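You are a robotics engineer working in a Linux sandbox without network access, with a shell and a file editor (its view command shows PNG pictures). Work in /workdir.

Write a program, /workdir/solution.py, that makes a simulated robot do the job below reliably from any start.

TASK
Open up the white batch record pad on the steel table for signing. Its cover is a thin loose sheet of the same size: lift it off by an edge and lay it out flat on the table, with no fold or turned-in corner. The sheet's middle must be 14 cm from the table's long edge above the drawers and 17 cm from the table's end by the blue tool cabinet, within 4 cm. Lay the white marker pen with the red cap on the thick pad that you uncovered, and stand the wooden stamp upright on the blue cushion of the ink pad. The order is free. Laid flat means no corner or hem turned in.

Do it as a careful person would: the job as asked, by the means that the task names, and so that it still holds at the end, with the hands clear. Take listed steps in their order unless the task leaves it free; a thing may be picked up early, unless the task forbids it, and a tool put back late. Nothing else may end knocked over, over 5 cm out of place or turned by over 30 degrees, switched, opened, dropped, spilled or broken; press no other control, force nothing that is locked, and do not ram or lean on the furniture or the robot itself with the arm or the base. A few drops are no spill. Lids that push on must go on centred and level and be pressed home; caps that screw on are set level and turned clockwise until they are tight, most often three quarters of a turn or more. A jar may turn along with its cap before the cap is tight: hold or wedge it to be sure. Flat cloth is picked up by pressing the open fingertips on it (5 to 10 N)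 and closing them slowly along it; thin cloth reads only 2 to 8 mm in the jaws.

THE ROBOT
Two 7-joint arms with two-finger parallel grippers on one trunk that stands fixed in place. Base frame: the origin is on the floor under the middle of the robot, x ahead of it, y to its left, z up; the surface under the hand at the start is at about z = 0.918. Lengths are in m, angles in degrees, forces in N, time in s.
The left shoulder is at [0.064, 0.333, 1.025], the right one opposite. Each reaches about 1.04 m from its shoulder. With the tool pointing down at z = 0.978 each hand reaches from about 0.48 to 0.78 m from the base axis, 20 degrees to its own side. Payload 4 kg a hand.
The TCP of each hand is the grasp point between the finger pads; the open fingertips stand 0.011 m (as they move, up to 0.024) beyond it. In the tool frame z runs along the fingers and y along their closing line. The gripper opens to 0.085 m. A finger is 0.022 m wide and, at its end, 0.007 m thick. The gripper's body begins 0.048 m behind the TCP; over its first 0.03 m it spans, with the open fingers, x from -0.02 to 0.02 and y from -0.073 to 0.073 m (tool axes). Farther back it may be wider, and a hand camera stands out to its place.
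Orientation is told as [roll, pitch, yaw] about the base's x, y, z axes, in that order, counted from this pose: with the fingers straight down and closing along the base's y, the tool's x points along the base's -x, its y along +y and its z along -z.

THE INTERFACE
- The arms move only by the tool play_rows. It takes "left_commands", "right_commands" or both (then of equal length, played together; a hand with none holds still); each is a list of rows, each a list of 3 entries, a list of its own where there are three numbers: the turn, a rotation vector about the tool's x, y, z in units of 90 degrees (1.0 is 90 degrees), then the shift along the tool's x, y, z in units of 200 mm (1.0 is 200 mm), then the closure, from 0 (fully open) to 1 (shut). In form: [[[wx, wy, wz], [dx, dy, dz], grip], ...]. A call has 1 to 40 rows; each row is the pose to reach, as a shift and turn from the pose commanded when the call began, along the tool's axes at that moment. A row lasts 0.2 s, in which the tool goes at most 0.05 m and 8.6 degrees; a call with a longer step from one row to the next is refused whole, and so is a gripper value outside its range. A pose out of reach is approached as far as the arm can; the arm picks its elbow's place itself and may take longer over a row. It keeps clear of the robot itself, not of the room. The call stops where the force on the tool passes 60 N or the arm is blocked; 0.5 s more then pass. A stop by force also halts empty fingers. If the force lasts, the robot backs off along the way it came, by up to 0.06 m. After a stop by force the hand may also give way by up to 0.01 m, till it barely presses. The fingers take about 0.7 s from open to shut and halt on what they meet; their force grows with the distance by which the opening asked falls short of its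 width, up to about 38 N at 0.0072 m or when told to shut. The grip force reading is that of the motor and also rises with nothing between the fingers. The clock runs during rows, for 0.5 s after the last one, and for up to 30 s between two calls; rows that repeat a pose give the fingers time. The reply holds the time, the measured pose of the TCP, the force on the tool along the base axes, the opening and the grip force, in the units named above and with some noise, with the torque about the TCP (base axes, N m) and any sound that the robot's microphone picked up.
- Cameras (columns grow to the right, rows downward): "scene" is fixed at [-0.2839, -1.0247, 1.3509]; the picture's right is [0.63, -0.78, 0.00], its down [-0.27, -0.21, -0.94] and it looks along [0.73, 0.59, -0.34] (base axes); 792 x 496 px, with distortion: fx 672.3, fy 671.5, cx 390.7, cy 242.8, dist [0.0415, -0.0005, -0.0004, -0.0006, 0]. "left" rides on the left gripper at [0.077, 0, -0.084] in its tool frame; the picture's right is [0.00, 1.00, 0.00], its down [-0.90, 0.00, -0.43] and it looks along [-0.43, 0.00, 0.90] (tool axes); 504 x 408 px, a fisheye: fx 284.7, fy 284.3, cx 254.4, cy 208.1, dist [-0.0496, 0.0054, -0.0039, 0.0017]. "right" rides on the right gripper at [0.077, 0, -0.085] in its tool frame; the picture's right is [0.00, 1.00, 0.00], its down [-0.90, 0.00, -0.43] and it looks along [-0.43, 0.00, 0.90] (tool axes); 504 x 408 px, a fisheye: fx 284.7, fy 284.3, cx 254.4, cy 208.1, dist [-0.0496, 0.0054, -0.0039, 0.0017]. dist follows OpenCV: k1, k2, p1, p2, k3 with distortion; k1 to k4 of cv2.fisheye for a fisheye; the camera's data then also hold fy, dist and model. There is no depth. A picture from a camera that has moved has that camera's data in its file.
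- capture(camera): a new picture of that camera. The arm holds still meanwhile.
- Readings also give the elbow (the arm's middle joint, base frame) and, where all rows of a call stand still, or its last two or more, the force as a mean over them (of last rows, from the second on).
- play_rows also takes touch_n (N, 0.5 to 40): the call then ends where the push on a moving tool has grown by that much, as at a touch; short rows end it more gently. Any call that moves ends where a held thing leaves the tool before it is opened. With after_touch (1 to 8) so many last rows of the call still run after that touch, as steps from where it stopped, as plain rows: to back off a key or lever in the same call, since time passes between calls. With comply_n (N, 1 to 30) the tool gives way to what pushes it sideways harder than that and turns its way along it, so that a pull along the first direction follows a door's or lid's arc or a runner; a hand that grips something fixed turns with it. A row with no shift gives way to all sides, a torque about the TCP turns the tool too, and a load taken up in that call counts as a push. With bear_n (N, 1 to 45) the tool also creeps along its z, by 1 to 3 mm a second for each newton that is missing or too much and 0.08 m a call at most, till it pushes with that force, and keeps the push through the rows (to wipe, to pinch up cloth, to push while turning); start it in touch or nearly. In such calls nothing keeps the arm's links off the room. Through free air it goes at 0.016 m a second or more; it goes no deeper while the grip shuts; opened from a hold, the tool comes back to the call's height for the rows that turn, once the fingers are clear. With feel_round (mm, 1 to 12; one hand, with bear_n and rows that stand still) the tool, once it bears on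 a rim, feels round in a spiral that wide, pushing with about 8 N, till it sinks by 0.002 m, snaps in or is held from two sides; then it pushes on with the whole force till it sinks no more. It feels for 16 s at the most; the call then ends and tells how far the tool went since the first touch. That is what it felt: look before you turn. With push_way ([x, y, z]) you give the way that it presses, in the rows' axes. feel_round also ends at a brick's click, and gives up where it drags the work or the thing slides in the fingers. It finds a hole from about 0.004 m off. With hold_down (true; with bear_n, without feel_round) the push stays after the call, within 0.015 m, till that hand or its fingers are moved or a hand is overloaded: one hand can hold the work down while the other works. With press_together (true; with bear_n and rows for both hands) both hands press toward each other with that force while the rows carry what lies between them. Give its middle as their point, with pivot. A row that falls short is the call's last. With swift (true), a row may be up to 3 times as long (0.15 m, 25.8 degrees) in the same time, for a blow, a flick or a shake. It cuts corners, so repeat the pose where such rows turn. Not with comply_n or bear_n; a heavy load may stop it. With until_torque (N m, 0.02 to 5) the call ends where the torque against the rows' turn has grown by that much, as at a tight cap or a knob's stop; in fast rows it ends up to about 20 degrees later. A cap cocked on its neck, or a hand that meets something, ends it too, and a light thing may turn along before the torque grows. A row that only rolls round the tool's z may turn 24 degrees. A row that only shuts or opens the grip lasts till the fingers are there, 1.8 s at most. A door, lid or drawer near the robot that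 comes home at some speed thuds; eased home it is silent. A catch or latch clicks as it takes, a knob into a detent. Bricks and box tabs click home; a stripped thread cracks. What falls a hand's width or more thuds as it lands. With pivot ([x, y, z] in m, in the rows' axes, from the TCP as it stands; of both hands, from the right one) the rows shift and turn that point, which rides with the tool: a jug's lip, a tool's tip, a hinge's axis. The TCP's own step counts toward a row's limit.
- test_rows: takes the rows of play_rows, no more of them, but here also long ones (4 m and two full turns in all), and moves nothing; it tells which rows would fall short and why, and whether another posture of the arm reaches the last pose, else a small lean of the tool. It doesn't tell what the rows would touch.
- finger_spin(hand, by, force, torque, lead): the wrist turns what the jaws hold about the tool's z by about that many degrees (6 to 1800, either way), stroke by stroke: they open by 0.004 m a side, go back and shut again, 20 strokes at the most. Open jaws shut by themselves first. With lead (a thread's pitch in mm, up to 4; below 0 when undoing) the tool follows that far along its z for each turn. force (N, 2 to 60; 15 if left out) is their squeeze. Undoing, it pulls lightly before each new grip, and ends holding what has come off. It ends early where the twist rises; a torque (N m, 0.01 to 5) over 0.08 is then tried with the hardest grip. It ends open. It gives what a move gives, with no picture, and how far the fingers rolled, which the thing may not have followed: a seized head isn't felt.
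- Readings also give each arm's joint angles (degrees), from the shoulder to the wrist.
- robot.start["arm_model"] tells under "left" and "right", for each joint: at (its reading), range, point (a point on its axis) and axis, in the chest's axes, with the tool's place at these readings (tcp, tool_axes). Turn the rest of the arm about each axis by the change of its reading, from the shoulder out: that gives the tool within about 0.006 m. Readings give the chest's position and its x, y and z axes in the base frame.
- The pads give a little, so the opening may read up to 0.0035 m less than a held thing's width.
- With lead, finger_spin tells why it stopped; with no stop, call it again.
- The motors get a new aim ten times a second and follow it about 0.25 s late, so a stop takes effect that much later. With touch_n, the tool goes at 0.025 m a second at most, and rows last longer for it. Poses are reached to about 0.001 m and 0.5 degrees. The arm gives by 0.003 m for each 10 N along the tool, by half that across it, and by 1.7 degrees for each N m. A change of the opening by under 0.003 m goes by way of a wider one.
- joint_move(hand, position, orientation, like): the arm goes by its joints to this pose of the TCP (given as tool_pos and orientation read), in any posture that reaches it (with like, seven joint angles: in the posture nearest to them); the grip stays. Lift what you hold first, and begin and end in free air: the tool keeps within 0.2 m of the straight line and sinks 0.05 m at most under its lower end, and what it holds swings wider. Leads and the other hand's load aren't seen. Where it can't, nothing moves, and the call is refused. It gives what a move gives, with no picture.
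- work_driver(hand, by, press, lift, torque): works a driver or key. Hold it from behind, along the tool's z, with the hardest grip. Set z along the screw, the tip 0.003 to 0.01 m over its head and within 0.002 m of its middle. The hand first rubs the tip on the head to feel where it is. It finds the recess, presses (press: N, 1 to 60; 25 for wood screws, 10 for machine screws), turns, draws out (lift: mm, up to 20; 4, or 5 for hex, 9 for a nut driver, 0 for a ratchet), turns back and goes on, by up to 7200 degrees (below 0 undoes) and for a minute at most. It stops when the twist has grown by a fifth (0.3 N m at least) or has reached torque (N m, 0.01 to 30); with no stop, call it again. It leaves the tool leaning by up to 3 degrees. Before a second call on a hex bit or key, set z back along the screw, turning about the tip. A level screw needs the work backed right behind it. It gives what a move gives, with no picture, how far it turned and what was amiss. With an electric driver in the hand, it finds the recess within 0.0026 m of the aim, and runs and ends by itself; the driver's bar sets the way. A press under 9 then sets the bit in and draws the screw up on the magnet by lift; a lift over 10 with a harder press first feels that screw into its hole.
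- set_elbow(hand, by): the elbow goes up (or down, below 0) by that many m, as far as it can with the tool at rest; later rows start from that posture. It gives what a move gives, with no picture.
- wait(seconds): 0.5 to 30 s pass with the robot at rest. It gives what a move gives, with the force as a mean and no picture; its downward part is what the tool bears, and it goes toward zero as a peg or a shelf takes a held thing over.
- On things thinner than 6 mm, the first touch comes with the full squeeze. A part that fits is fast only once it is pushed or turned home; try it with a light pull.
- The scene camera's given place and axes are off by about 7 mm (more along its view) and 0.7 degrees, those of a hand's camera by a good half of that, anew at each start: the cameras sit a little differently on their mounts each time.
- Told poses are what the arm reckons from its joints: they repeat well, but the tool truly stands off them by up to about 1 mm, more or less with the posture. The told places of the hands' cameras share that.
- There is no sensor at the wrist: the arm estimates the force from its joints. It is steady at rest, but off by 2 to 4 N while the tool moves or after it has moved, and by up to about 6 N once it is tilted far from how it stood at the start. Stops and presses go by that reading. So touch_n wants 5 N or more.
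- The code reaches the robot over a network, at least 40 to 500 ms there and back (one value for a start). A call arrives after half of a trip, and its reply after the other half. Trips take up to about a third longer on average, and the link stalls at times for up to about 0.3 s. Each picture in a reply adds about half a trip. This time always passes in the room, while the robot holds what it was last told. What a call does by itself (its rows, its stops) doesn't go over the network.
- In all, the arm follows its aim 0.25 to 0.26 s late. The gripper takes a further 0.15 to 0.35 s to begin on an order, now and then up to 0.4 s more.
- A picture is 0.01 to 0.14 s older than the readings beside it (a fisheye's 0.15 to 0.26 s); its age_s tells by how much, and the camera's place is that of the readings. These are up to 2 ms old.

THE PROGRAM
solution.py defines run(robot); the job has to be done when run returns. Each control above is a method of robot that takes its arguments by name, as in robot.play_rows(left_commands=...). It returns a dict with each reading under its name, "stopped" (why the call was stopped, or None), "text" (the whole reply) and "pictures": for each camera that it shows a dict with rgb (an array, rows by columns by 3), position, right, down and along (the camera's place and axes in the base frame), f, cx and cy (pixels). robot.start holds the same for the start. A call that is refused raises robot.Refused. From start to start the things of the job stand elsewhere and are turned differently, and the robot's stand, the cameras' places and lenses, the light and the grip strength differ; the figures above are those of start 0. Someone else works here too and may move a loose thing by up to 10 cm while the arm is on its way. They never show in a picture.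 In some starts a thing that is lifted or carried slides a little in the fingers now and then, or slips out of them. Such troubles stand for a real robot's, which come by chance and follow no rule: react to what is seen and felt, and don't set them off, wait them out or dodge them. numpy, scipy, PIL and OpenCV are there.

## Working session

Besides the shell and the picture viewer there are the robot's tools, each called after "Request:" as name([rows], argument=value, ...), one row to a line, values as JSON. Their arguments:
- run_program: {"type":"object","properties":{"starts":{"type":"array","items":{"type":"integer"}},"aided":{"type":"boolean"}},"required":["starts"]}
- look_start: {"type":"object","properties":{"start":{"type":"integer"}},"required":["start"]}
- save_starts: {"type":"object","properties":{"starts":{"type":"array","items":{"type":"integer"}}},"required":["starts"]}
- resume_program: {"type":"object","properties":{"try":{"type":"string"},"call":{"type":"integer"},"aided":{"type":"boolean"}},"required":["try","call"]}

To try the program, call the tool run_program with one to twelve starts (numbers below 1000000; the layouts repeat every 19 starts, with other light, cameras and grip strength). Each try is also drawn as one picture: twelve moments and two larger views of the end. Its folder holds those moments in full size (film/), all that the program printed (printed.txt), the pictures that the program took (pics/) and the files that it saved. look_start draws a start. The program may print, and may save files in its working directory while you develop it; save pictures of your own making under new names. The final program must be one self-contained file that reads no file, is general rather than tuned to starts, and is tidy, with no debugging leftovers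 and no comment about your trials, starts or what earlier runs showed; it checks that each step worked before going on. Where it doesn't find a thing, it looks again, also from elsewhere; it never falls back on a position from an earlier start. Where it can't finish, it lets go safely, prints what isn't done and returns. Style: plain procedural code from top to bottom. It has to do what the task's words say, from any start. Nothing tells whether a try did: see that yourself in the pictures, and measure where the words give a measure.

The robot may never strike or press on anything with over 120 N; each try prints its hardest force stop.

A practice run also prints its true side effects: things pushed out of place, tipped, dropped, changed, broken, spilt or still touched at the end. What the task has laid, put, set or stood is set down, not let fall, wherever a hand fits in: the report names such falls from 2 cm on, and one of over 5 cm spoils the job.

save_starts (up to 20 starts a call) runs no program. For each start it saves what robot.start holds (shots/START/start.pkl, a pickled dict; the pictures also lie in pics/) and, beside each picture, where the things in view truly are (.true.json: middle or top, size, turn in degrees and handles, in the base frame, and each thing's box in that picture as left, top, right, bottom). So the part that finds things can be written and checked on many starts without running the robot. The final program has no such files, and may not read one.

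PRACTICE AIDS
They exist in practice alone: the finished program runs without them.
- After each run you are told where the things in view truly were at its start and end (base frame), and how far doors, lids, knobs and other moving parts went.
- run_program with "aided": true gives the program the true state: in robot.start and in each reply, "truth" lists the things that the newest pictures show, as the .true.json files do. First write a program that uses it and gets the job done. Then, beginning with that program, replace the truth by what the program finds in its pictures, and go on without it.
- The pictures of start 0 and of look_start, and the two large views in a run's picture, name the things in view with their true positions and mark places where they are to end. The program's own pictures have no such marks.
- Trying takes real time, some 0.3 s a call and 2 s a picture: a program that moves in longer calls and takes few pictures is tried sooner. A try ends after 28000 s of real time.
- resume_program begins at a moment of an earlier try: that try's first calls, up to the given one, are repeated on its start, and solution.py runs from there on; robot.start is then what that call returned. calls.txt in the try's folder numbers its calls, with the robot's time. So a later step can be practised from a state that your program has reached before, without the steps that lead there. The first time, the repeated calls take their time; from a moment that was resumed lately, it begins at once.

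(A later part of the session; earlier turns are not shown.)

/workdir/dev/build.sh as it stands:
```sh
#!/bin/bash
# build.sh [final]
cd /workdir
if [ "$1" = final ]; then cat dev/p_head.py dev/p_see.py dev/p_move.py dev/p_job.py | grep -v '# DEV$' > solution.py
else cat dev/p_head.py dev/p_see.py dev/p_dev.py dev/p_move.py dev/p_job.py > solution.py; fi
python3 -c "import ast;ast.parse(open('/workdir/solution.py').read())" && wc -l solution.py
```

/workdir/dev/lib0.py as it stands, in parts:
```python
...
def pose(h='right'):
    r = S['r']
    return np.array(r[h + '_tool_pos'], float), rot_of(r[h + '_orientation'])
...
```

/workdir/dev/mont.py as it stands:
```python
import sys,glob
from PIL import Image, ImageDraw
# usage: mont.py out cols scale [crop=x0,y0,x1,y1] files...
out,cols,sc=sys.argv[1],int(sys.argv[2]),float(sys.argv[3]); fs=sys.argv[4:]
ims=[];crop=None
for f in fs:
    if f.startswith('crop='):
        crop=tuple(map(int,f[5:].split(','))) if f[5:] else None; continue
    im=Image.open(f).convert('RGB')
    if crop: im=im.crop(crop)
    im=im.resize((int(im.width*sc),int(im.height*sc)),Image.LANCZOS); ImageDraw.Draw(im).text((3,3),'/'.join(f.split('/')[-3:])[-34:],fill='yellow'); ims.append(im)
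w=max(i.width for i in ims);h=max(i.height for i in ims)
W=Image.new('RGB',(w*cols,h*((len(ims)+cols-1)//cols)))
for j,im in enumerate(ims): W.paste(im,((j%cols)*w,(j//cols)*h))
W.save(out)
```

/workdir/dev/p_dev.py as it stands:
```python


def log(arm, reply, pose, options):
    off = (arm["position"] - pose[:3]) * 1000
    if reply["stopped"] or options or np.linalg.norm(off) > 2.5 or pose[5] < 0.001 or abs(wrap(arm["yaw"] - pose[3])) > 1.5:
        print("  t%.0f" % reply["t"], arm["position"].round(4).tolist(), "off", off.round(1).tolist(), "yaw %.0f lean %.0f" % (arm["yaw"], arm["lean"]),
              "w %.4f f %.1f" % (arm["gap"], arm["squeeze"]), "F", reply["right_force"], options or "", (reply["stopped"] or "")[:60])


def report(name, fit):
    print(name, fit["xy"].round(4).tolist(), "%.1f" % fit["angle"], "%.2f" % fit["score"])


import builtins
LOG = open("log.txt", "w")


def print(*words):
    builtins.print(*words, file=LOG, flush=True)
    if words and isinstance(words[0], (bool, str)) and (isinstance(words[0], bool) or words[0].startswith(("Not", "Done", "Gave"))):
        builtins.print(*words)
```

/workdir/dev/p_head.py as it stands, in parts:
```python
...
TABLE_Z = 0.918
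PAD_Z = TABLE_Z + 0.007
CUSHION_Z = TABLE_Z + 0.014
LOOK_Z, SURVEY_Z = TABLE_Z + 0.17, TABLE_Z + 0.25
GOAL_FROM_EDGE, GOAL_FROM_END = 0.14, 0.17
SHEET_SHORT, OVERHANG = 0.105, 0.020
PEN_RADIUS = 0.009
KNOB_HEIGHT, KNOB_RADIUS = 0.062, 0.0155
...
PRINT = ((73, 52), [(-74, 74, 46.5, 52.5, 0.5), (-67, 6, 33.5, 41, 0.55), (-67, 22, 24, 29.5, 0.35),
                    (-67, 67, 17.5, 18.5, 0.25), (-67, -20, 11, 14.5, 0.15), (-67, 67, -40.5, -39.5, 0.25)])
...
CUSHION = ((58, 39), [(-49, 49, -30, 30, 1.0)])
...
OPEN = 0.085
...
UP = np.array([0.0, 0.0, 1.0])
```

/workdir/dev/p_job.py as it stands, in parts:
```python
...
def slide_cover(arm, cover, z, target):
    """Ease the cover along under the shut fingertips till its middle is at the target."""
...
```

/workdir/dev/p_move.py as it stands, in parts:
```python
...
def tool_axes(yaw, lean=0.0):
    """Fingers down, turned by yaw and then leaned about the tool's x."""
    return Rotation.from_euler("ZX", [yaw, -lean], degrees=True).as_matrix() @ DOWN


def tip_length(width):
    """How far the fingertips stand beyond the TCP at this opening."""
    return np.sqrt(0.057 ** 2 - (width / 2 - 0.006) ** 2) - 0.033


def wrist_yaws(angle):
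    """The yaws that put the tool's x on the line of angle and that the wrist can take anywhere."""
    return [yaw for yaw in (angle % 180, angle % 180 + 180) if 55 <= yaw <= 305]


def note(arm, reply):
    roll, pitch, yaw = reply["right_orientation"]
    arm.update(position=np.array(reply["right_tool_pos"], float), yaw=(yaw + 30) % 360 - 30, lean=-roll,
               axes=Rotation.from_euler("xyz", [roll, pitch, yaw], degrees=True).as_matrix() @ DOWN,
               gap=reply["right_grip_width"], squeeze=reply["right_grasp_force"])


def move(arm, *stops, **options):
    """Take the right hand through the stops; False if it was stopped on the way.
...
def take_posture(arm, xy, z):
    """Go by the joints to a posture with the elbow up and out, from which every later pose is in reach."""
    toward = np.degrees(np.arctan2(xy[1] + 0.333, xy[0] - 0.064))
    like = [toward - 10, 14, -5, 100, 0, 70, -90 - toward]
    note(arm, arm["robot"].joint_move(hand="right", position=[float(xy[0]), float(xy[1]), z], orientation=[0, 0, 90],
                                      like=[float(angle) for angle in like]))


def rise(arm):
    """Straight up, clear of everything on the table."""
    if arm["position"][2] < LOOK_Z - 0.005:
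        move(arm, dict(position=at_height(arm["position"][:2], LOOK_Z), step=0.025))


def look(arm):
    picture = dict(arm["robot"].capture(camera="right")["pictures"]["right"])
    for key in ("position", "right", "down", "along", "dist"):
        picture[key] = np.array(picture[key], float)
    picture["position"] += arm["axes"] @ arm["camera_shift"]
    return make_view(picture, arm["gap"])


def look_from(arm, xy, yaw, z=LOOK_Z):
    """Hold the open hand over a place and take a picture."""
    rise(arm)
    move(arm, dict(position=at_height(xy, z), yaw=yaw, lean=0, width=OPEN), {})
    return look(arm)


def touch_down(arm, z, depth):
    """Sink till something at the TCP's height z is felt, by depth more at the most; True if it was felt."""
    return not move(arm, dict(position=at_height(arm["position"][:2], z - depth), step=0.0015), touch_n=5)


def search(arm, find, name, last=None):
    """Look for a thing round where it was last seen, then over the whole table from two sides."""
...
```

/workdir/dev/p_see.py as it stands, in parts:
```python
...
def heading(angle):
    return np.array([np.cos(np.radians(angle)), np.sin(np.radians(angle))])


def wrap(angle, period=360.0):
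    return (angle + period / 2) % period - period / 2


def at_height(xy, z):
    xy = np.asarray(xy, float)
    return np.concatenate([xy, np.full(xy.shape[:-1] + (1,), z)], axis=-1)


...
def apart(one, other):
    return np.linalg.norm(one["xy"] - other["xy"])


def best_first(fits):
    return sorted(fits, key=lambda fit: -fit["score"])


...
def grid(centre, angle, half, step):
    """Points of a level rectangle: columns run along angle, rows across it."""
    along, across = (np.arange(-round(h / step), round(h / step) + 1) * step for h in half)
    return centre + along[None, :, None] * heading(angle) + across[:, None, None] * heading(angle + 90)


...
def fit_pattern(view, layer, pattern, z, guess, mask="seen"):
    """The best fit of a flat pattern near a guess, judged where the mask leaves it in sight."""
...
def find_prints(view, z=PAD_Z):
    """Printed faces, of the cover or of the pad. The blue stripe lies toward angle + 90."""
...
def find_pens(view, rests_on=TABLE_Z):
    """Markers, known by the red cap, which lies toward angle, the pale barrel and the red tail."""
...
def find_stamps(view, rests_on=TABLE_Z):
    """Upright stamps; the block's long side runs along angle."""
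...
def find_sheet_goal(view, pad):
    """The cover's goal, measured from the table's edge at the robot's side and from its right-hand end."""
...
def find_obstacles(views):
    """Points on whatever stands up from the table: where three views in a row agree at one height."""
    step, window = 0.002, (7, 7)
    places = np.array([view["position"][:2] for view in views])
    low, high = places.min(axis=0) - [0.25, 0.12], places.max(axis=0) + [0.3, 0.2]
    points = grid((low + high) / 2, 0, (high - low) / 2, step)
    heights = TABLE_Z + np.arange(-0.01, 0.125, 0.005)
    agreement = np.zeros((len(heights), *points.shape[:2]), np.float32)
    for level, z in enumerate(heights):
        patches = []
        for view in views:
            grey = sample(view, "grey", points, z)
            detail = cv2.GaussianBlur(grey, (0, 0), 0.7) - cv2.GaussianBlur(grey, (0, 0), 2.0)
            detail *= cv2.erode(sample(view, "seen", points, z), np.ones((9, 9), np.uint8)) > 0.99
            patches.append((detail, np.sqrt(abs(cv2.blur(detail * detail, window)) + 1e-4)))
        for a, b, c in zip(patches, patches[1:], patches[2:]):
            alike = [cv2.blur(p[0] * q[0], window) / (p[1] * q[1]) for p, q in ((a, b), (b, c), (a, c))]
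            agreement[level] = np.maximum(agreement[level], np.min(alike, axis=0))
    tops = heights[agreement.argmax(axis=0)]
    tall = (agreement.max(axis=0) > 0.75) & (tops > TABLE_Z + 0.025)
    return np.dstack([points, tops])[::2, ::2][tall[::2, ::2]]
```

```bash
cd /workdir
cat > dev/e11.py <<'E'

def run(robot):
    print = builtins.print
    arm = dict(robot=robot, width=OPEN, camera_shift=np.zeros(3), empty_squeeze=0.0)
    note(arm, robot.start)
    def corners():
        r = robot.capture(camera="right")
        return np.array([t for t in r["truth"] if t["name"] == "batch record sheet"][0]["own_corners"])
    yaw, ahead = 90, np.array([1.0, 0, 0])
    def tip_at(place, lean, width, **pace):
        reach = tool_axes(yaw, lean) @ [0, width / 2, tip_length(width)]
        return dict(position=place - reach, yaw=yaw, lean=lean, width=width, **pace)
    width = 0.014
    for lean in (48, 40, 32):
        c = corners().mean(0)
        if lean != 48:
            slide_cover(arm, dict(xy=c[:2]), PAD_Z, np.array([0.348, -0.58]))
            rise(arm)
            c = corners().mean(0)
        edge = np.array([c[0] - 0.0525, c[1], TABLE_Z])
        move(arm, dict(width=width))
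        move(arm, tip_at(edge - 0.007 * ahead + 0.032 * UP, lean, width), tip_at(edge - 0.007 * ahead + 0.012 * UP, lean, width, rows=3))
        move(arm, tip_at(edge - 0.007 * ahead - 0.003 * UP, lean, width, step=0.001), touch_n=5)
        p = arm["position"].copy()
        out = []
        for i in range(8):
            move(arm, dict(position=p + (0.002 + 0.0017 * i) * ahead, step=0.003), dict(position=p + (0.0105 + 0.0017 * i) * ahead, step=0.002), touch_n=15)
            tip = arm["position"] + arm["axes"] @ [0, arm["gap"] / 2, tip_length(arm["gap"])]
            c = corners()
            e = c[:, 0].mean() - 0.0525
            out.append("%.0f:%.1f(z%.1f)" % ((0.3175 - e) * 1000, (tip[0] - e) * 1000, (c[:2, 2].mean() - TABLE_Z) * 1000))
        print(lean, "tip z %.1f" % ((tip[2] - TABLE_Z) * 1000), *out)
        move(arm, dict(position=arm["position"] - 0.012 * ahead, step=0.004), dict(position=arm["position"] - 0.012 * ahead + 0.04 * UP))
        look_from(arm, [0.36, -0.58], 90)
E
cat dev/p_head.py dev/p_see.py dev/p_dev.py dev/p_move.py dev/p_job.py dev/e11.py > solution.py
```

```text
(no output)
```

Request:
resume_program(try="014_start17", call=44, aided=true)

```text
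start 17: the program ran to its end; ended at 188 s after 84 calls; force stops 0; side effects: none; picture: runs/016_start17/film.png
truly, at the start (base frame, m): batch record sheet middle [0.37, -0.58, 0.925], its own corners [[0.318, -0.506, 0.925], [0.318, -0.654, 0.925], [0.423, -0.654, 0.925], [0.423, -0.506, 0.925]], 100% lying open; steel table top [0.47, -0.07, 0.918], turned 0.0 degrees; marker pen middle [0.474, -0.402, 0.927], turned 59.0 degrees; batch record pad middle [0.37, -0.58, 0.921], turned 90.0 degrees; rubber stamp middle [0.595, -0.188, 0.957], turned 115.0 degrees; ink pad top [0.392, -0.14, 0.932], turned 81.0 degrees; gold cap middle [0.56, -0.09, 1.007], turned -103.0 degrees; gold cap middle [0.571, 0.03, 1.007], turned -75.0 degrees; sample bottle middle [0.56, -0.09, 0.964], turned -103.0 degrees; reject bottle middle [0.571, 0.03, 0.964], turned -75.0 degrees; gold cap middle [0.659, -0.021, 1.007], turned -75.0 degrees; ink pad middle [0.356, -0.134, 0.926], turned 81.0 degrees; gold cap middle [0.58, 0.159, 1.007], turned -99.0 degrees; sample bottle middle [0.659, -0.021, 0.964], turned -75.0 degrees; gold cap middle [0.671, 0.109, 1.007], turned -108.0 degrees; white bottle middle [0.58, 0.159, 0.964], turned -99.0 degrees
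truly, at the end (base frame, m): batch record sheet middle [0.363, -0.579, 0.925], its own corners [[0.311, -0.505, 0.925], [0.311, -0.653, 0.925], [0.416, -0.653, 0.925], [0.416, -0.505, 0.925]], 100% lying open; steel table top [0.47, -0.07, 0.918], turned 0.0 degrees; marker pen middle [0.474, -0.402, 0.927], turned 59.0 degrees; batch record pad middle [0.37, -0.58, 0.921], turned 90.0 degrees; rubber stamp middle [0.595, -0.188, 0.957], turned 115.0 degrees; ink pad top [0.392, -0.14, 0.932], turned 81.0 degrees; jog button middle [0.557, -0.595, 0.982], slid to -0.0 (shut 0.0, open 0.004); stop button middle [0.557, -0.53, 0.982], slid to -0.0 (shut 0.0, open 0.004); counter reset button middle [0.557, -0.66, 0.982], slid to -0.0 (shut 0.0, open 0.004); start button middle [0.557, -0.465, 0.982], slid to -0.0 (shut 0.0, open 0.004); carton belt switch middle [0.559, -0.72, 0.986], turned to 0.0 degrees (shut 0.0, open 90.0); direction switch middle [0.645, -0.565, 0.986], turned to 0.0 degrees (shut 0.0, open 90.0); gold cap middle [0.562, 0.271, 1.007], turned -114.0 degrees; gold cap middle [0.546, 0.421, 1.011], turned -89.0 degrees; speed dial middle [0.645, -0.475, 0.986], turned to 45.0 degrees (shut 0.0, open 90.0); gold cap middle [0.58, 0.159, 1.007], turned -99.0 degrees
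truly, parts that move: jog button slides from 0 (shut) to 4 (open) mm: -0 at the start, -0 to -0 on the way, -0 at the end; stop button slides from 0 (shut) to 4 (open) mm: -0 at the start, -0 to -0 on the way, -0 at the end; counter reset button slides from 0 (shut) to 4 (open) mm: -0 at the start, -0 to -0 on the way, -0 at the end; start button slides from 0 (shut) to 4 (open) mm: -0 at the start, -0 to -0 on the way, -0 at the end; carton belt switch turns from 0 (shut) to 90 (open) degrees: 0 at the start, 0 to 0 on the way, 0 at the end; direction switch turns from 0 (shut) to 90 (open) degrees: 0 at the start, 0 to 0 on the way, 0 at the end; speed dial turns from 0 (shut) to 90 (open) degrees: 45 at the start, 45 to 45 on the way, 45 at the end; right table drawer slides from 0 (shut) to 300 (open) mm: 0 at the start, 0 to 0 on the way, 0 at the end
48 tip z 4.8 17:-0.1(z6.0) 17:0.6(z6.0) 15:0.8(z6.0) 13:0.4(z7.0) 11:0.3(z7.0) 11:0.2(z7.0) 10:0.2(z7.0) 8:1.4(z7.0)
40 tip z 3.6 19:0.7(z6.0) 17:0.5(z6.0) 16:0.7(z6.0) 15:1.1(z6.0) 13:1.2(z7.0) 11:1.1(z7.0) 10:1.6(z7.0) 8:1.7(z7.0)
32 tip z 2.9 18:0.8(z6.0) 18:0.7(z6.0) 16:1.1(z6.0) 15:0.7(z6.0) 12:1.3(z7.0) 12:1.3(z7.0) 10:1.2(z7.0) 7:1.2(z7.0)
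```

```bash
cd /workdir; cat > dev/e12.py <<'E'

def run(robot):
    print = builtins.print
    arm = dict(robot=robot, width=OPEN, camera_shift=np.zeros(3), empty_squeeze=0.0)
    note(arm, robot.start)
    def sheet():
        r = robot.capture(camera="right")
        return [t for t in r["truth"] if t["name"] == "batch record sheet"][0]
    def tip_at(place, lean, width, **pace):
        reach = tool_axes(yaw, lean) @ [0, width / 2, tip_length(width)]
        return dict(position=place - reach, yaw=yaw, lean=lean, width=width, **pace)
    def depth():
        c = np.array(sheet()["own_corners"])
        tip = arm["position"] + arm["axes"] @ [0, 0, tip_length(0)]
        return "%.1f w%.1f" % (1000 * (tip - c[:2].mean(0)) @ arm["axes"][:, 2], 1000 * arm["gap"])
    for lean, over, width in VARIANTS:
        c = np.array(sheet()["own_corners"]).mean(0)
        slide_cover(arm, dict(xy=c[:2]), PAD_Z, np.array([0.37 - over, -0.58]))
        rise(arm)
        C = np.array(sheet()["own_corners"]); c = C.mean(0)
        d = (C[2:].mean(0) - C[:2].mean(0))[:2]
        facing = np.degrees(np.arctan2(d[1], d[0])); yaw, ahead = facing + 90, at_height(heading(facing), 0)
        edge = at_height(c[:2], TABLE_Z) - 0.0525 * ahead
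        move(arm, dict(width=width))
        move(arm, tip_at(edge - 0.006 * ahead + 0.032 * UP, lean, width), tip_at(edge - 0.006 * ahead + 0.012 * UP, lean, width, rows=3))
        move(arm, tip_at(edge - 0.006 * ahead - 0.003 * UP, lean, width, step=0.001), touch_n=5)
        move(arm, dict(position=arm["position"] + 0.010 * ahead, step=0.002), touch_n=15)
        move(arm, dict(width=0))
        g0 = arm["gap"]
        move(arm, dict(position=arm["position"] + 0.003 * ahead + 0.025 * UP, step=0.005))
        d1 = depth()
        tip = arm["position"] + arm["axes"] @ [0, 0, tip_length(0)]
        move(arm, tip_at(tip + 0.022 * ahead + 0.08 * UP, 55, 0, step=0.008))
        d2 = depth()
        end = np.array([0.3175, -0.58, PAD_Z + 0.018])
        move(arm, tip_at(end + 0.005 * ahead + 0.04 * UP, 55, 0, step=0.006), tip_at(end, 55, 0, step=0.006), touch_n=10)
        here = arm["position"]
        move(arm, dict(width=0.008), dict(position=here - 0.004 * UP, rows=2), dict(position=here - 0.02 * ahead - 0.004 * UP, rows=4), dict(position=here - 0.02 * ahead + 0.05 * UP, rows=3))
        look_from(arm, [0.36, -0.58], 90)
        t = sheet()
        print(lean, "over %.1f" % (370 - 1000 * c[0]), width, "g0", g0, "depth", d1, "|", d2, "| end", t["centre"], [k[2] for k in t["own_corners"]], t["top_z"], t["lies_open"])
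E
(cat dev/p_head.py dev/p_see.py dev/p_dev.py dev/p_move.py dev/p_job.py dev/e12.py; echo 'VARIANTS=[(46,0.016,0.03),(43,0.016,0.03),(40,0.016,0.03),(46,0.016,0.02),(43,0.016,0.02),(40,0.016,0.02),(36,0.016,0.03),(43,0.016,0.014)]') > solution.py
```

```text
(no output)
```

Request:
resume_program(try="014_start17", call=44, aided=true)

```text
start 17: the program ran to its end; ended at 363 s after 177 calls; force stops 0; side effects: none; picture: runs/017_start17/film.png
truly, at the start (base frame, m): batch record sheet middle [0.37, -0.58, 0.925], its own corners [[0.318, -0.506, 0.925], [0.318, -0.654, 0.925], [0.423, -0.654, 0.925], [0.423, -0.506, 0.925]], 100% lying open; steel table top [0.47, -0.07, 0.918], turned 0.0 degrees; marker pen middle [0.474, -0.402, 0.927], turned 59.0 degrees; batch record pad middle [0.37, -0.58, 0.921], turned 90.0 degrees; rubber stamp middle [0.595, -0.188, 0.957], turned 115.0 degrees; ink pad top [0.392, -0.14, 0.932], turned 81.0 degrees; gold cap middle [0.56, -0.09, 1.007], turned -103.0 degrees; gold cap middle [0.571, 0.03, 1.007], turned -75.0 degrees; sample bottle middle [0.56, -0.09, 0.964], turned -103.0 degrees; reject bottle middle [0.571, 0.03, 0.964], turned -75.0 degrees; gold cap middle [0.659, -0.021, 1.007], turned -75.0 degrees; ink pad middle [0.356, -0.134, 0.926], turned 81.0 degrees; gold cap middle [0.58, 0.159, 1.007], turned -99.0 degrees; sample bottle middle [0.659, -0.021, 0.964], turned -75.0 degrees; gold cap middle [0.671, 0.109, 1.007], turned -108.0 degrees; white bottle middle [0.58, 0.159, 0.964], turned -99.0 degrees
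truly, at the end (base frame, m): batch record sheet middle [0.363, -0.582, 0.926], its own corners [[0.315, -0.505, 0.925], [0.305, -0.652, 0.924], [0.41, -0.66, 0.925], [0.42, -0.512, 0.925]], 100% lying open; steel table top [0.47, -0.07, 0.918], turned 0.0 degrees; marker pen middle [0.474, -0.402, 0.927], turned 59.0 degrees; batch record pad middle [0.371, -0.58, 0.921], turned 90.0 degrees; rubber stamp middle [0.595, -0.188, 0.957], turned 115.0 degrees; ink pad top [0.392, -0.14, 0.932], turned 81.0 degrees; jog button middle [0.557, -0.595, 0.982], slid to -0.0 (shut 0.0, open 0.004); stop button middle [0.557, -0.53, 0.982], slid to -0.0 (shut 0.0, open 0.004); counter reset button middle [0.557, -0.66, 0.982], slid to -0.0 (shut 0.0, open 0.004); start button middle [0.557, -0.465, 0.982], slid to -0.0 (shut 0.0, open 0.004); carton belt switch middle [0.559, -0.72, 0.986], turned to 0.0 degrees (shut 0.0, open 90.0); direction switch middle [0.645, -0.565, 0.986], turned to 0.0 degrees (shut 0.0, open 90.0); gold cap middle [0.562, 0.271, 1.007], turned -114.0 degrees; gold cap middle [0.546, 0.421, 1.011], turned -89.0 degrees; speed dial middle [0.645, -0.475, 0.986], turned to 45.0 degrees (shut 0.0, open 90.0); gold cap middle [0.58, 0.159, 1.007], turned -99.0 degrees
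truly, parts that move: jog button slides from 0 (shut) to 4 (open) mm: -0 at the start, -0 to -0 on the way, -0 at the end; stop button slides from 0 (shut) to 4 (open) mm: -0 at the start, -0 to -0 on the way, -0 at the end; counter reset button slides from 0 (shut) to 4 (open) mm: -0 at the start, -0 to -0 on the way, -0 at the end; start button slides from 0 (shut) to 4 (open) mm: -0 at the start, -0 to -0 on the way, -0 at the end; carton belt switch turns from 0 (shut) to 90 (open) degrees: 0 at the start, 0 to 0 on the way, 0 at the end; direction switch turns from 0 (shut) to 90 (open) degrees: 0 at the start, 0 to 0 on the way, 0 at the end; speed dial turns from 0 (shut) to 90 (open) degrees: 45 at the start, 45 to 45 on the way, 45 at the end; emergency stop slides from 0 (shut) to 8 (open) mm: 0 at the start, 0 to 0 on the way, 0 at the end
46 over 18.0 0.03 g0 0.0012 depth 2.2 w1.2 | 3.1 w1.2 | end [0.366, -0.58, 0.926] [0.925, 0.927, 0.925, 0.925] 0.928 1.0
43 over 15.8 0.03 g0 0.0012 depth 8.2 w1.2 | 7.9 w1.2 | end [0.363, -0.582, 0.926] [0.925, 0.926, 0.925, 0.925] 0.927 1.0
40 over 17.0 0.03 g0 0.0012 depth 6.3 w1.2 | 6.7 w1.2 | end [0.363, -0.582, 0.926] [0.925, 0.928, 0.925, 0.925] 0.928 1.0
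46 over 15.5 0.02 g0 0.0012 depth 6.2 w1.2 | 6.2 w1.2 | end [0.363, -0.582, 0.926] [0.925, 0.928, 0.925, 0.925] 0.928 1.0
43 over 16.5 0.02 g0 0.0012 depth 5.5 w1.2 | 4.8 w1.2 | end [0.365, -0.582, 0.926] [0.928, 0.931, 0.925, 0.925] 0.931 1.0
40 over 15.5 0.02 g0 0.0012 depth 7.9 w1.2 | 7.7 w1.2 | end [0.362, -0.58, 0.926] [0.925, 0.931, 0.926, 0.925] 0.931 1.0
36 over 16.5 0.03 g0 0.0 depth -42.3 w0.0 | -43.2 w0.0 | end [0.353, -0.579, 0.926] [0.925, 0.931, 0.926, 0.925] 0.931 1.0
43 over 16.3 0.014 g0 0.0012 depth 6.4 w1.2 | 6.6 w1.2 | end [0.363, -0.582, 0.926] [0.925, 0.924, 0.925, 0.925] 0.928 1.0
```

```bash
cd /workdir
ls runs/017_start17/film runs/011_start16/pics | head -60 | tr '\n' ' '; python3 dev/mont.py dev/m.png 4 0.9 $(ls runs/017_start17/pics/*right.png | sed -n '2,9p')
```

```text
runs/011_start16/pics: 000_left.json 000_left.png 000_right.json 000_right.png 000_scene.json 000_scene.png 009_right.json 009_right.png 015_right.json 015_right.png 017_right.json 017_right.png 020_right.json 020_right.png 022_right.json 022_right.png 025_right.json 025_right.png 029_right.json 029_right.png  runs/017_start17/film: 00_70s.png 01_88s.png 02_101s.png 03_122s.png 04_138s.png 05_165s.png 06_183s.png 07_217s.png 08_246s.png 09_290s.png 10_324s.png 11_363s.png 
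```

View /workdir/dev/m.png

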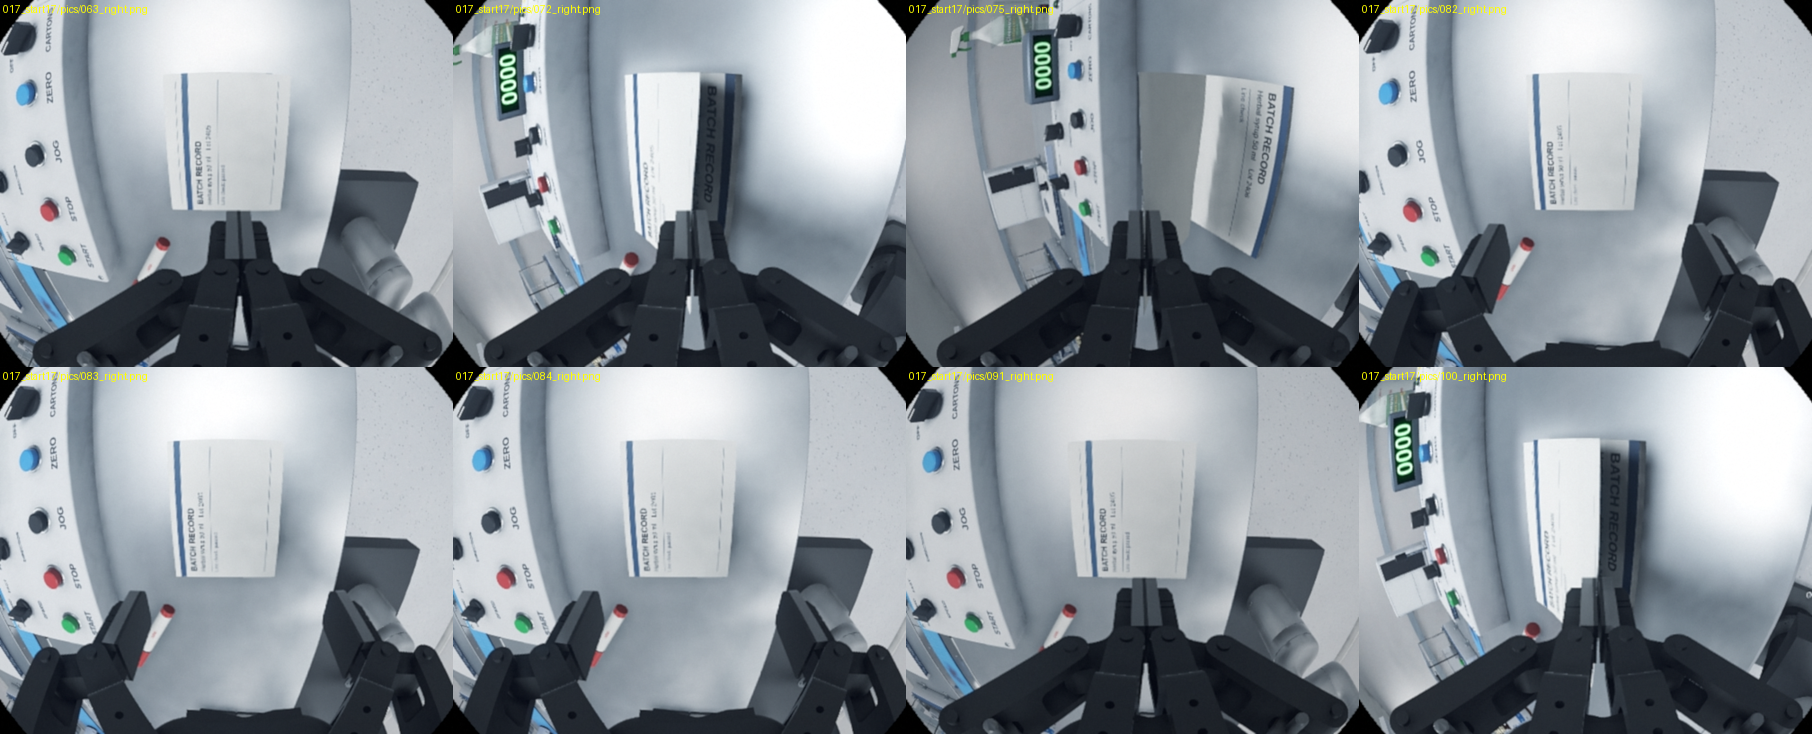

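```bash
cd /workdir; cat > dev/p_job.py <<'E'


# ---------------------------------------------------------------- getting to know the table

def calibrate(arm, cover):
    """Looks at the closed pad from four sides tell how far the camera sits off its given place."""
    for _ in range(3):
        rows, places = [], []
        for yaw, aside in ((270, 0.05), (270, -0.05), (90, -0.05), (90, 0.05)):
            view = look_from(arm, cover["xy"] + [aside, 0], yaw)
            for fit in find_prints(view)[:1]:
                slope = (fit["xy"] - view["position"][:2]) / (view["position"][2] - PAD_Z)
                rows.append(np.hstack([np.eye(2), -np.column_stack([np.eye(2), slope]) @ arm["axes"]]))
                places.append(fit["xy"])
                angle = fit["angle"]
        if len(places) == 4:
            solution = np.linalg.lstsq(np.vstack(rows), np.hstack(places), rcond=None)[0]
            print("calib", solution.round(4), (1000 * (np.vstack(rows) @ solution - np.hstack(places))).round(1))  # DEV
            if abs(np.vstack(rows) @ solution - np.hstack(places)).max() < 0.003:
                arm["camera_shift"] = solution[2:]
                return dict(xy=solution[:2], angle=angle)
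        cover = search(arm, find_prints, "pad", cover)
    raise RuntimeError("the pad was not seen clearly")


def measure_goal(arm, pad):
    """The cover's goal from the table's corner, once two looks agree on it."""
    goals = []
    for shift, height in (((0, -0.13), 0.21), ((-0.03, -0.2), 0.19), ((0.02, -0.17), 0.25), ((-0.04, -0.25), 0.23),
                          ((0.04, -0.1), 0.23), ((0, -0.3), 0.25)):
        goal = find_sheet_goal(look_from(arm, pad["xy"] + shift, 0, TABLE_Z + height), pad)
        print("goal", goal)  # DEV
        if goal is not None:
            for other in goals:
                if apart(goal, other) < 0.012:
                    return dict(xy=(goal["xy"] + other["xy"]) / 2)
            goals.append(goal)
    raise RuntimeError("the table's corner was not found")


def survey(arm):
    """Sweep the table in a zigzag and note where everything is."""
    places = [((0.42, 0.50, 0.45)[i % 3], 0.01 - 0.05 * i) for i in range(13)]
    take_posture(arm, places[0], SURVEY_Z)
    views = [look_from(arm, xy, 90, SURVEY_Z) for xy in places]

    def locate(find, name):
        found = best_first([fit for view in views[::2] for fit in find(view)])
        report(name, found[0]) if found else print("no", name)  # DEV
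        return found[0] if found else search(arm, find, name)
    cover = calibrate(arm, locate(find_prints, "pad"))
    for view in views:
        view["position"] += tool_axes(90) @ arm["camera_shift"]
    pad = dict(cover, angle=wrap(cover["angle"] + 180))
    scene = dict(cover=cover, pad=pad, goal=measure_goal(arm, pad), cushion=locate(find_cushions, "ink pad"),
                 stamp=locate(find_stamps, "stamp"), marker=locate(find_pens, "marker"))
    obstacles = find_obstacles(views)
    scene["obstacles"] = obstacles[np.linalg.norm(obstacles[:, :2] - scene["stamp"]["xy"], axis=1) > 0.04]
    return scene


# ---------------------------------------------------------------- the cover

def over_pad(cover, pad):
    offset = cover["xy"] - pad["xy"]
    return abs(offset @ heading(pad["angle"])) < 0.065 and abs(offset @ heading(pad["angle"] + 90)) < 0.045


def find_covers(view, pad):
    """Prints that are not the pad's own, on the pad or on the table."""
    covers = []
    for fit in find_prints(view):
        if not over_pad(fit, pad):
            covers.append(fit_pattern(view, "ink", PRINT, TABLE_Z + 0.001, fit))
        elif abs(wrap(fit["angle"] - pad["angle"])) > 45:
            covers.append(fit)
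    return covers


def slide_cover(arm, cover, z, target):
    """Ease the cover along under the shut fingertips till its middle is at the target."""
    contact = z + tip_length(0)
    move(arm, dict(position=at_height(cover["xy"], contact + 0.03), width=0),
         dict(position=at_height(cover["xy"], contact + 0.01), rows=3))
    if touch_down(arm, contact, 0.008):
        move(arm, dict(rows=2), dict(position=at_height(target, arm["position"][2]), step=0.003), {}, bear_n=3)
    move(arm, dict(position=arm["position"] + 0.02 * UP, step=0.01))


def carry_cover(arm, cover, goal):
    """Take the cover by its overhanging edge and lay it out at the goal; False if the fingers stay empty."""
    facing = wrap(cover["angle"] + 90, 180)
    yaw, ahead = facing + 90, at_height(heading(facing), 0)

    def lower_tip_at(place, lean, width, **pace):
        reach = tool_axes(yaw, lean) @ [0, width / 2, tip_length(width)]
        return dict(position=place - reach, yaw=yaw, lean=lean, width=width, **pace)

    # The lower fingertip comes down on the table before the edge, slides under it, and the fingers shut.
    before = at_height(cover["xy"], TABLE_Z) - (SHEET_SHORT / 2 + 0.006) * ahead
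    take_posture(arm, cover["xy"], LOOK_Z)
    move(arm, dict(width=0.02))
    move(arm, lower_tip_at(before + 0.032 * UP, 43, 0.02), lower_tip_at(before + 0.012 * UP, 43, 0.02, rows=3))
    if move(arm, lower_tip_at(before - 0.003 * UP, 43, 0.02, step=0.001), touch_n=5):
        return False
    move(arm, dict(position=arm["position"] + 0.010 * ahead, step=0.002), touch_n=15)
    move(arm, dict(width=0))
    move(arm, dict(position=arm["position"] + 0.003 * ahead + 0.025 * UP, step=0.005))
    if arm["gap"] < 0.0002:
        move(arm, dict(width=0.02))
        return False

    # The cover hangs clear of the pad on its way; its far edge lands first and the hand backs off as it sinks.
    tip = arm["position"] + tip_length(0) * arm["axes"][:, 2]
    end = at_height(goal["xy"], TABLE_Z + 0.02) - (SHEET_SHORT / 2 - 0.003) * ahead
    if move(arm, lower_tip_at(tip + 0.022 * ahead + 0.08 * UP, 55, 0, step=0.008),
            lower_tip_at(end + 0.035 * ahead + 0.095 * UP, 55, 0, step=0.012)):
        move(arm, lower_tip_at(end + 0.005 * ahead + 0.04 * UP, 55, 0, step=0.006),
             lower_tip_at(end, 55, 0, step=0.006), touch_n=10)
    lower = arm["position"] - 0.004 * UP
    move(arm, dict(width=0.008), dict(position=lower, rows=2), dict(position=lower - 0.022 * ahead, rows=4),
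         dict(position=lower - 0.022 * ahead + 0.05 * UP, rows=3))
    return True


def open_pad(arm, scene):
    """Get the cover off the pad and flat on its goal; True once it is seen there."""
    pad, goal = scene["pad"], scene["goal"]
    ahead = heading(wrap(pad["angle"] + 90, 180))

    def find(view):
        return find_covers(view, pad)
    for _ in range(16):
        found = find(look_from(arm, scene["cover"]["xy"], 90))
        cover = found[0] if found else search(arm, find, "cover", scene["cover"])
        expected, scene["cover"] = scene["cover"], cover
        report("cover", cover)  # DEV
        if not found or apart(cover, expected) > 0.02:
            continue
        if apart(cover, goal) < 0.012:
            return True
        if not over_pad(cover, pad):
            slide_cover(arm, cover, TABLE_Z, goal["xy"])
            scene["cover"] = goal
        elif abs((pad["xy"] - cover["xy"]) @ ahead - OVERHANG) > 0.003:
            aside = np.clip(LEANING_Y - pad["xy"][1], -0.04, 0) * np.array([-ahead[1], ahead[0]])
            scene["cover"] = dict(xy=pad["xy"] - OVERHANG * ahead + aside)
            slide_cover(arm, cover, PAD_Z, scene["cover"]["xy"])
        elif carry_cover(arm, cover, goal):
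            scene["cover"] = goal
    return False


# ---------------------------------------------------------------- the stamp and the marker

# How a thing is taken: its half length and thickness, the TCP's height over its foot for the last
# look and for the grip, the opening on the way in, and the shifts along it that the grip may have.
STAMP = dict(name="stamp", find=find_stamps, half=0.031, thickness=0.031, glance=0.125, hold=0.062,
             opening=0.055, shifts=(0,))
MARKER = dict(name="marker", find=find_pens, half=0.068, thickness=0.018, glance=0.09, hold=0.026,
              opening=0.034, shifts=(0, -0.012, 0.012, -0.024, 0.024, -0.034, 0.034))


def hand_boxes(width):
    """Fingers, links, knuckles and camera in the tool's axes: least x, greatest x, half y, greatest z."""
    return [(-0.011, 0.011, width / 2 + 0.008, 0.024), (-0.02, 0.02, width / 2 + 0.031, -0.018),
            (-0.03, 0.03, 0.07, -0.05), (-0.06, 0.10, 0.04, -0.065)]


def crowding(obstacles, position, yaw, boxes):
    """0 if every obstacle is well clear of the boxes; it grows as they come near or inside."""
    x, y, z = ((obstacles - position) @ tool_axes(yaw)).T
    gaps = [np.max([least - x, x - most, abs(y) - half, z - lowest], axis=0) for least, most, half, lowest in boxes]
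    return float((np.maximum(0.008 - np.min(gaps, axis=0), 0) ** 2).sum() * 1e4)


def obstacles_for(scene, kind):
    """What stands in the way of this thing: for the marker, the stamp does too."""
    if kind is STAMP:
        return scene["obstacles"]
    stamp = grid(scene["stamp"]["xy"], 0, (0.02, 0.02), 0.004).reshape(-1, 2)
    return np.vstack([scene["obstacles"], at_height(stamp, CUSHION_Z + KNOB_HEIGHT + KNOB_RADIUS)])


def plan_grasp(arm, scene, kind):
    """The grip across the thing that leaves the hand room, as near to its middle as may be."""
    thing, obstacles, grasps = scene[kind["name"]], obstacles_for(scene, kind), []
    for yaw in wrist_yaws(thing["angle"]):
        for shift in kind["shifts"]:
            position = at_height(thing["xy"] + shift * heading(thing["angle"]), TABLE_Z + kind["hold"])
            cost = crowding(obstacles, position, yaw, hand_boxes(kind["opening"])) + 100 * abs(shift)
            grasps.append(dict(position=position, yaw=yaw, score=-cost - abs(yaw - arm["yaw"]) / 200))
    return best_first(grasps)[0]


def holds(arm, kind):
    return abs(arm["gap"] - kind["thickness"]) < 0.006


def let_go(arm, kind):
    """Open the fingers and draw them straight up."""
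    move(arm, dict(width=kind["opening"]))
    move(arm, dict(position=arm["position"] + 0.04 * UP, step=0.012))
    rise(arm)


def pick_up(arm, scene, kind):
    """Take the thing, looking at it twice on the way down; True if it is in the fingers."""
    name, find = kind["name"], kind["find"]
    rise(arm)
    for z, width in ((LOOK_Z, OPEN), (TABLE_Z + kind["glance"], kind["opening"])):
        grasp = plan_grasp(arm, scene, kind)
        move(arm, dict(position=at_height(grasp["position"][:2], z), yaw=grasp["yaw"], lean=0, width=width), {})
        found, expected = find(look(arm)), scene[name]
        scene[name] = found[0] if found else search(arm, find, name, expected)
        report(name + ("" if found else " searched"), scene[name])  # DEV
        if not found or apart(scene[name], expected) > 0.02:
            return False
    grasp = plan_grasp(arm, scene, kind)
    print("grasp", grasp)  # DEV
    if abs(grasp["yaw"] - arm["yaw"]) > 15:
        return False
    move(arm, dict(position=grasp["position"] + 0.045 * UP, yaw=grasp["yaw"], rows=2))
    if not move(arm, dict(position=grasp["position"], step=0.004), touch_n=6):
        move(arm, dict(position=arm["position"] + 0.002 * UP))
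    if np.linalg.norm(arm["position"] - grasp["position"]) < 0.022:
        move(arm, dict(width=0), {})
        if holds(arm, kind):
            return True
    let_go(arm, kind)
    return False


def plan_carry(first, last, boxes, obstacles):
    """Stops between two poses (x, y, z, yaw), as low and as straight as the obstacles allow."""
    middle, side = (first + last) / 2, np.array([first[1] - last[1], last[0] - first[0], 0, 0])
    ways = []
    for lift in (0.03, 0.075, 0.12):
        for bow in (0, -0.2, 0.2, -0.4, 0.4):
            for yaw in (middle[3], first[3], last[3]):
                stops = np.array([first, middle + bow * side, last])
                stops[:, 2], stops[1, 3] = first[2] + lift, yaw
                if stops[1, 0] >= min(first[0], last[0]):
                    poses = np.vstack([np.linspace(a, b, 8) for a, b in zip(stops, stops[1:])])
                    cost = max(crowding(obstacles, pose[:3], pose[3], boxes) for pose in poses)
                    ways.append(dict(stops=stops, score=-cost - 300 * lift - 5 * abs(bow)))
    print("carry", best_first(ways)[0]["stops"].round(3).tolist(), best_first(ways)[0]["score"])  # DEV
    return [dict(position=stop[:3], yaw=stop[3], step=0.015) for stop in best_first(ways)[0]["stops"]]


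def bring(arm, scene, kind, target, z, still_there):
    """Carry the thing in hand to the target and set it down there, lined up with it."""
    thing = scene[kind["name"]]
    offset = (thing["xy"] - arm["position"][:2]) @ arm["axes"][:2, 0]
    yaw = min(wrist_yaws(target["angle"]), key=lambda yaw: abs(yaw - arm["yaw"]))
    first = np.array([*arm["position"], arm["yaw"]])
    last = np.array([*(target["xy"] + offset * heading(yaw)), z + kind["hold"], yaw])
    load = (offset - kind["half"], offset + kind["half"], kind["thickness"] / 2, kind["hold"])
    stops = plan_carry(first, last, hand_boxes(kind["thickness"]) + [load], obstacles_for(scene, kind))
    for leg in (stops[:1], stops[1:]):
        move(arm, *leg, {})
        if not holds(arm, kind):
            scene[kind["name"]] = dict(thing, xy=arm["position"][:2])
            return
    if still_there(look(arm)):
        scene[kind["name"]] = dict(target)
    else:
        move(arm, *stops[::-1], {})
        last = first
    for _ in range(2):
        if touch_down(arm, last[2], 0.01) and arm["position"][2] < last[2] + 0.004:
            break
    let_go(arm, kind)


def stand_stamp(arm, scene):
    """Get the stamp to stand on the cushion; True once it is seen there."""
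    def check_cushion(view):
        fit = fit_pattern(view, "blue", CUSHION, CUSHION_Z, scene["cushion"], "bare")
        report("cushion", fit)  # DEV
        return fit if fit["score"] > 0.75 and apart(fit, scene["cushion"]) < 0.012 else None
    for _ in range(10):
        view = look_from(arm, scene["cushion"]["xy"], wrist_yaws(scene["cushion"]["angle"])[0])
        cushion = scene["cushion"] = check_cushion(view) or search(arm, find_cushions, "ink pad", scene["cushion"])
        for stamp in find_stamps(view, CUSHION_Z):
            report("stamp", stamp)  # DEV
            if apart(stamp, cushion) < 0.012:
                return True
        if pick_up(arm, scene, STAMP):
            bring(arm, scene, STAMP, cushion, CUSHION_Z, check_cushion)
    return False


def lay_marker(arm, scene):
    """Get the marker to lie on the open pad; True once it is seen there."""
    def check_pad(view):
        fit = fit_pattern(view, "ink", PRINT, PAD_Z, scene["pad"], "bare")
        report("pad", fit)  # DEV
        return fit if fit["score"] > 0.72 and apart(fit, scene["pad"]) < 0.015 else None

    def find_pads(view):
        return [fit for fit in find_prints(view) if apart(fit, scene["cover"]) > 0.05]
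    for _ in range(10):
        view = look_from(arm, scene["pad"]["xy"], 90)
        pad = scene["pad"] = check_pad(view) or search(arm, find_pads, "pad", scene["pad"])
        for marker in find_pens(view, PAD_Z):
            report("marker", marker)  # DEV
            if apart(marker, pad) < 0.025 and scene["marker"].get("laid"):
                return True
        if pick_up(arm, scene, MARKER):
            bring(arm, scene, MARKER, dict(pad, laid=True), PAD_Z, lambda view: True)
    return False


def run(robot):
    arm = dict(robot=robot, width=OPEN, camera_shift=np.zeros(3))
    note(arm, robot.start)
    robot.joint_move(hand="left", position=[0.38, 0.30, 1.25], orientation=[0, 0, 30],
                     like=list(robot.start["left_joint angles"]))
    scene = survey(arm)
    print(open_pad(arm, scene))
    print(stand_stamp(arm, scene))
    print(lay_marker(arm, scene))
    look_from(arm, scene["pad"]["xy"], 90, SURVEY_Z)
E
python3 - <<'E'
s=open('dev/p_head.py').read()
s=s.replace('SHEET_SHORT, OVERHANG = 0.105, 0.020','SHEET_SHORT, OVERHANG = 0.105, 0.015\nLEANING_Y = -0.56  # from here to the right the arm has room to lean its hand at the table\'s near side')
open('dev/p_head.py','w').write(s)
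s=open('dev/p_see.py').read()
s=s.replace('tops > TABLE_Z + 0.025','tops > TABLE_Z + 0.033')
open('dev/p_see.py','w').write(s)
s=open('dev/p_move.py').read()
s=s.replace(', squeeze=reply["right_grasp_force"])',')')
open('dev/p_move.py','w').write(s)
s=open('dev/p_dev.py').read()
s=s.replace('arm["squeeze"]','reply["right_grasp_force"]')
open('dev/p_dev.py','w').write(s)
s=open('dev/off.py').read()
s=s.replace('[1:13]]','[1:14]]\n    sh=[l for l in open(f"/workdir/runs/{run}/log.txt") if l.startswith("calib")][-1].split("]")[0].split("[")[1].split()[2:]\n    for v in V: v["position"]+=tool_axes(90)@np.array(sh,float)')
open('dev/off.py','w').write(s)
E
dev/build.sh
```

```text
772 solution.py
```

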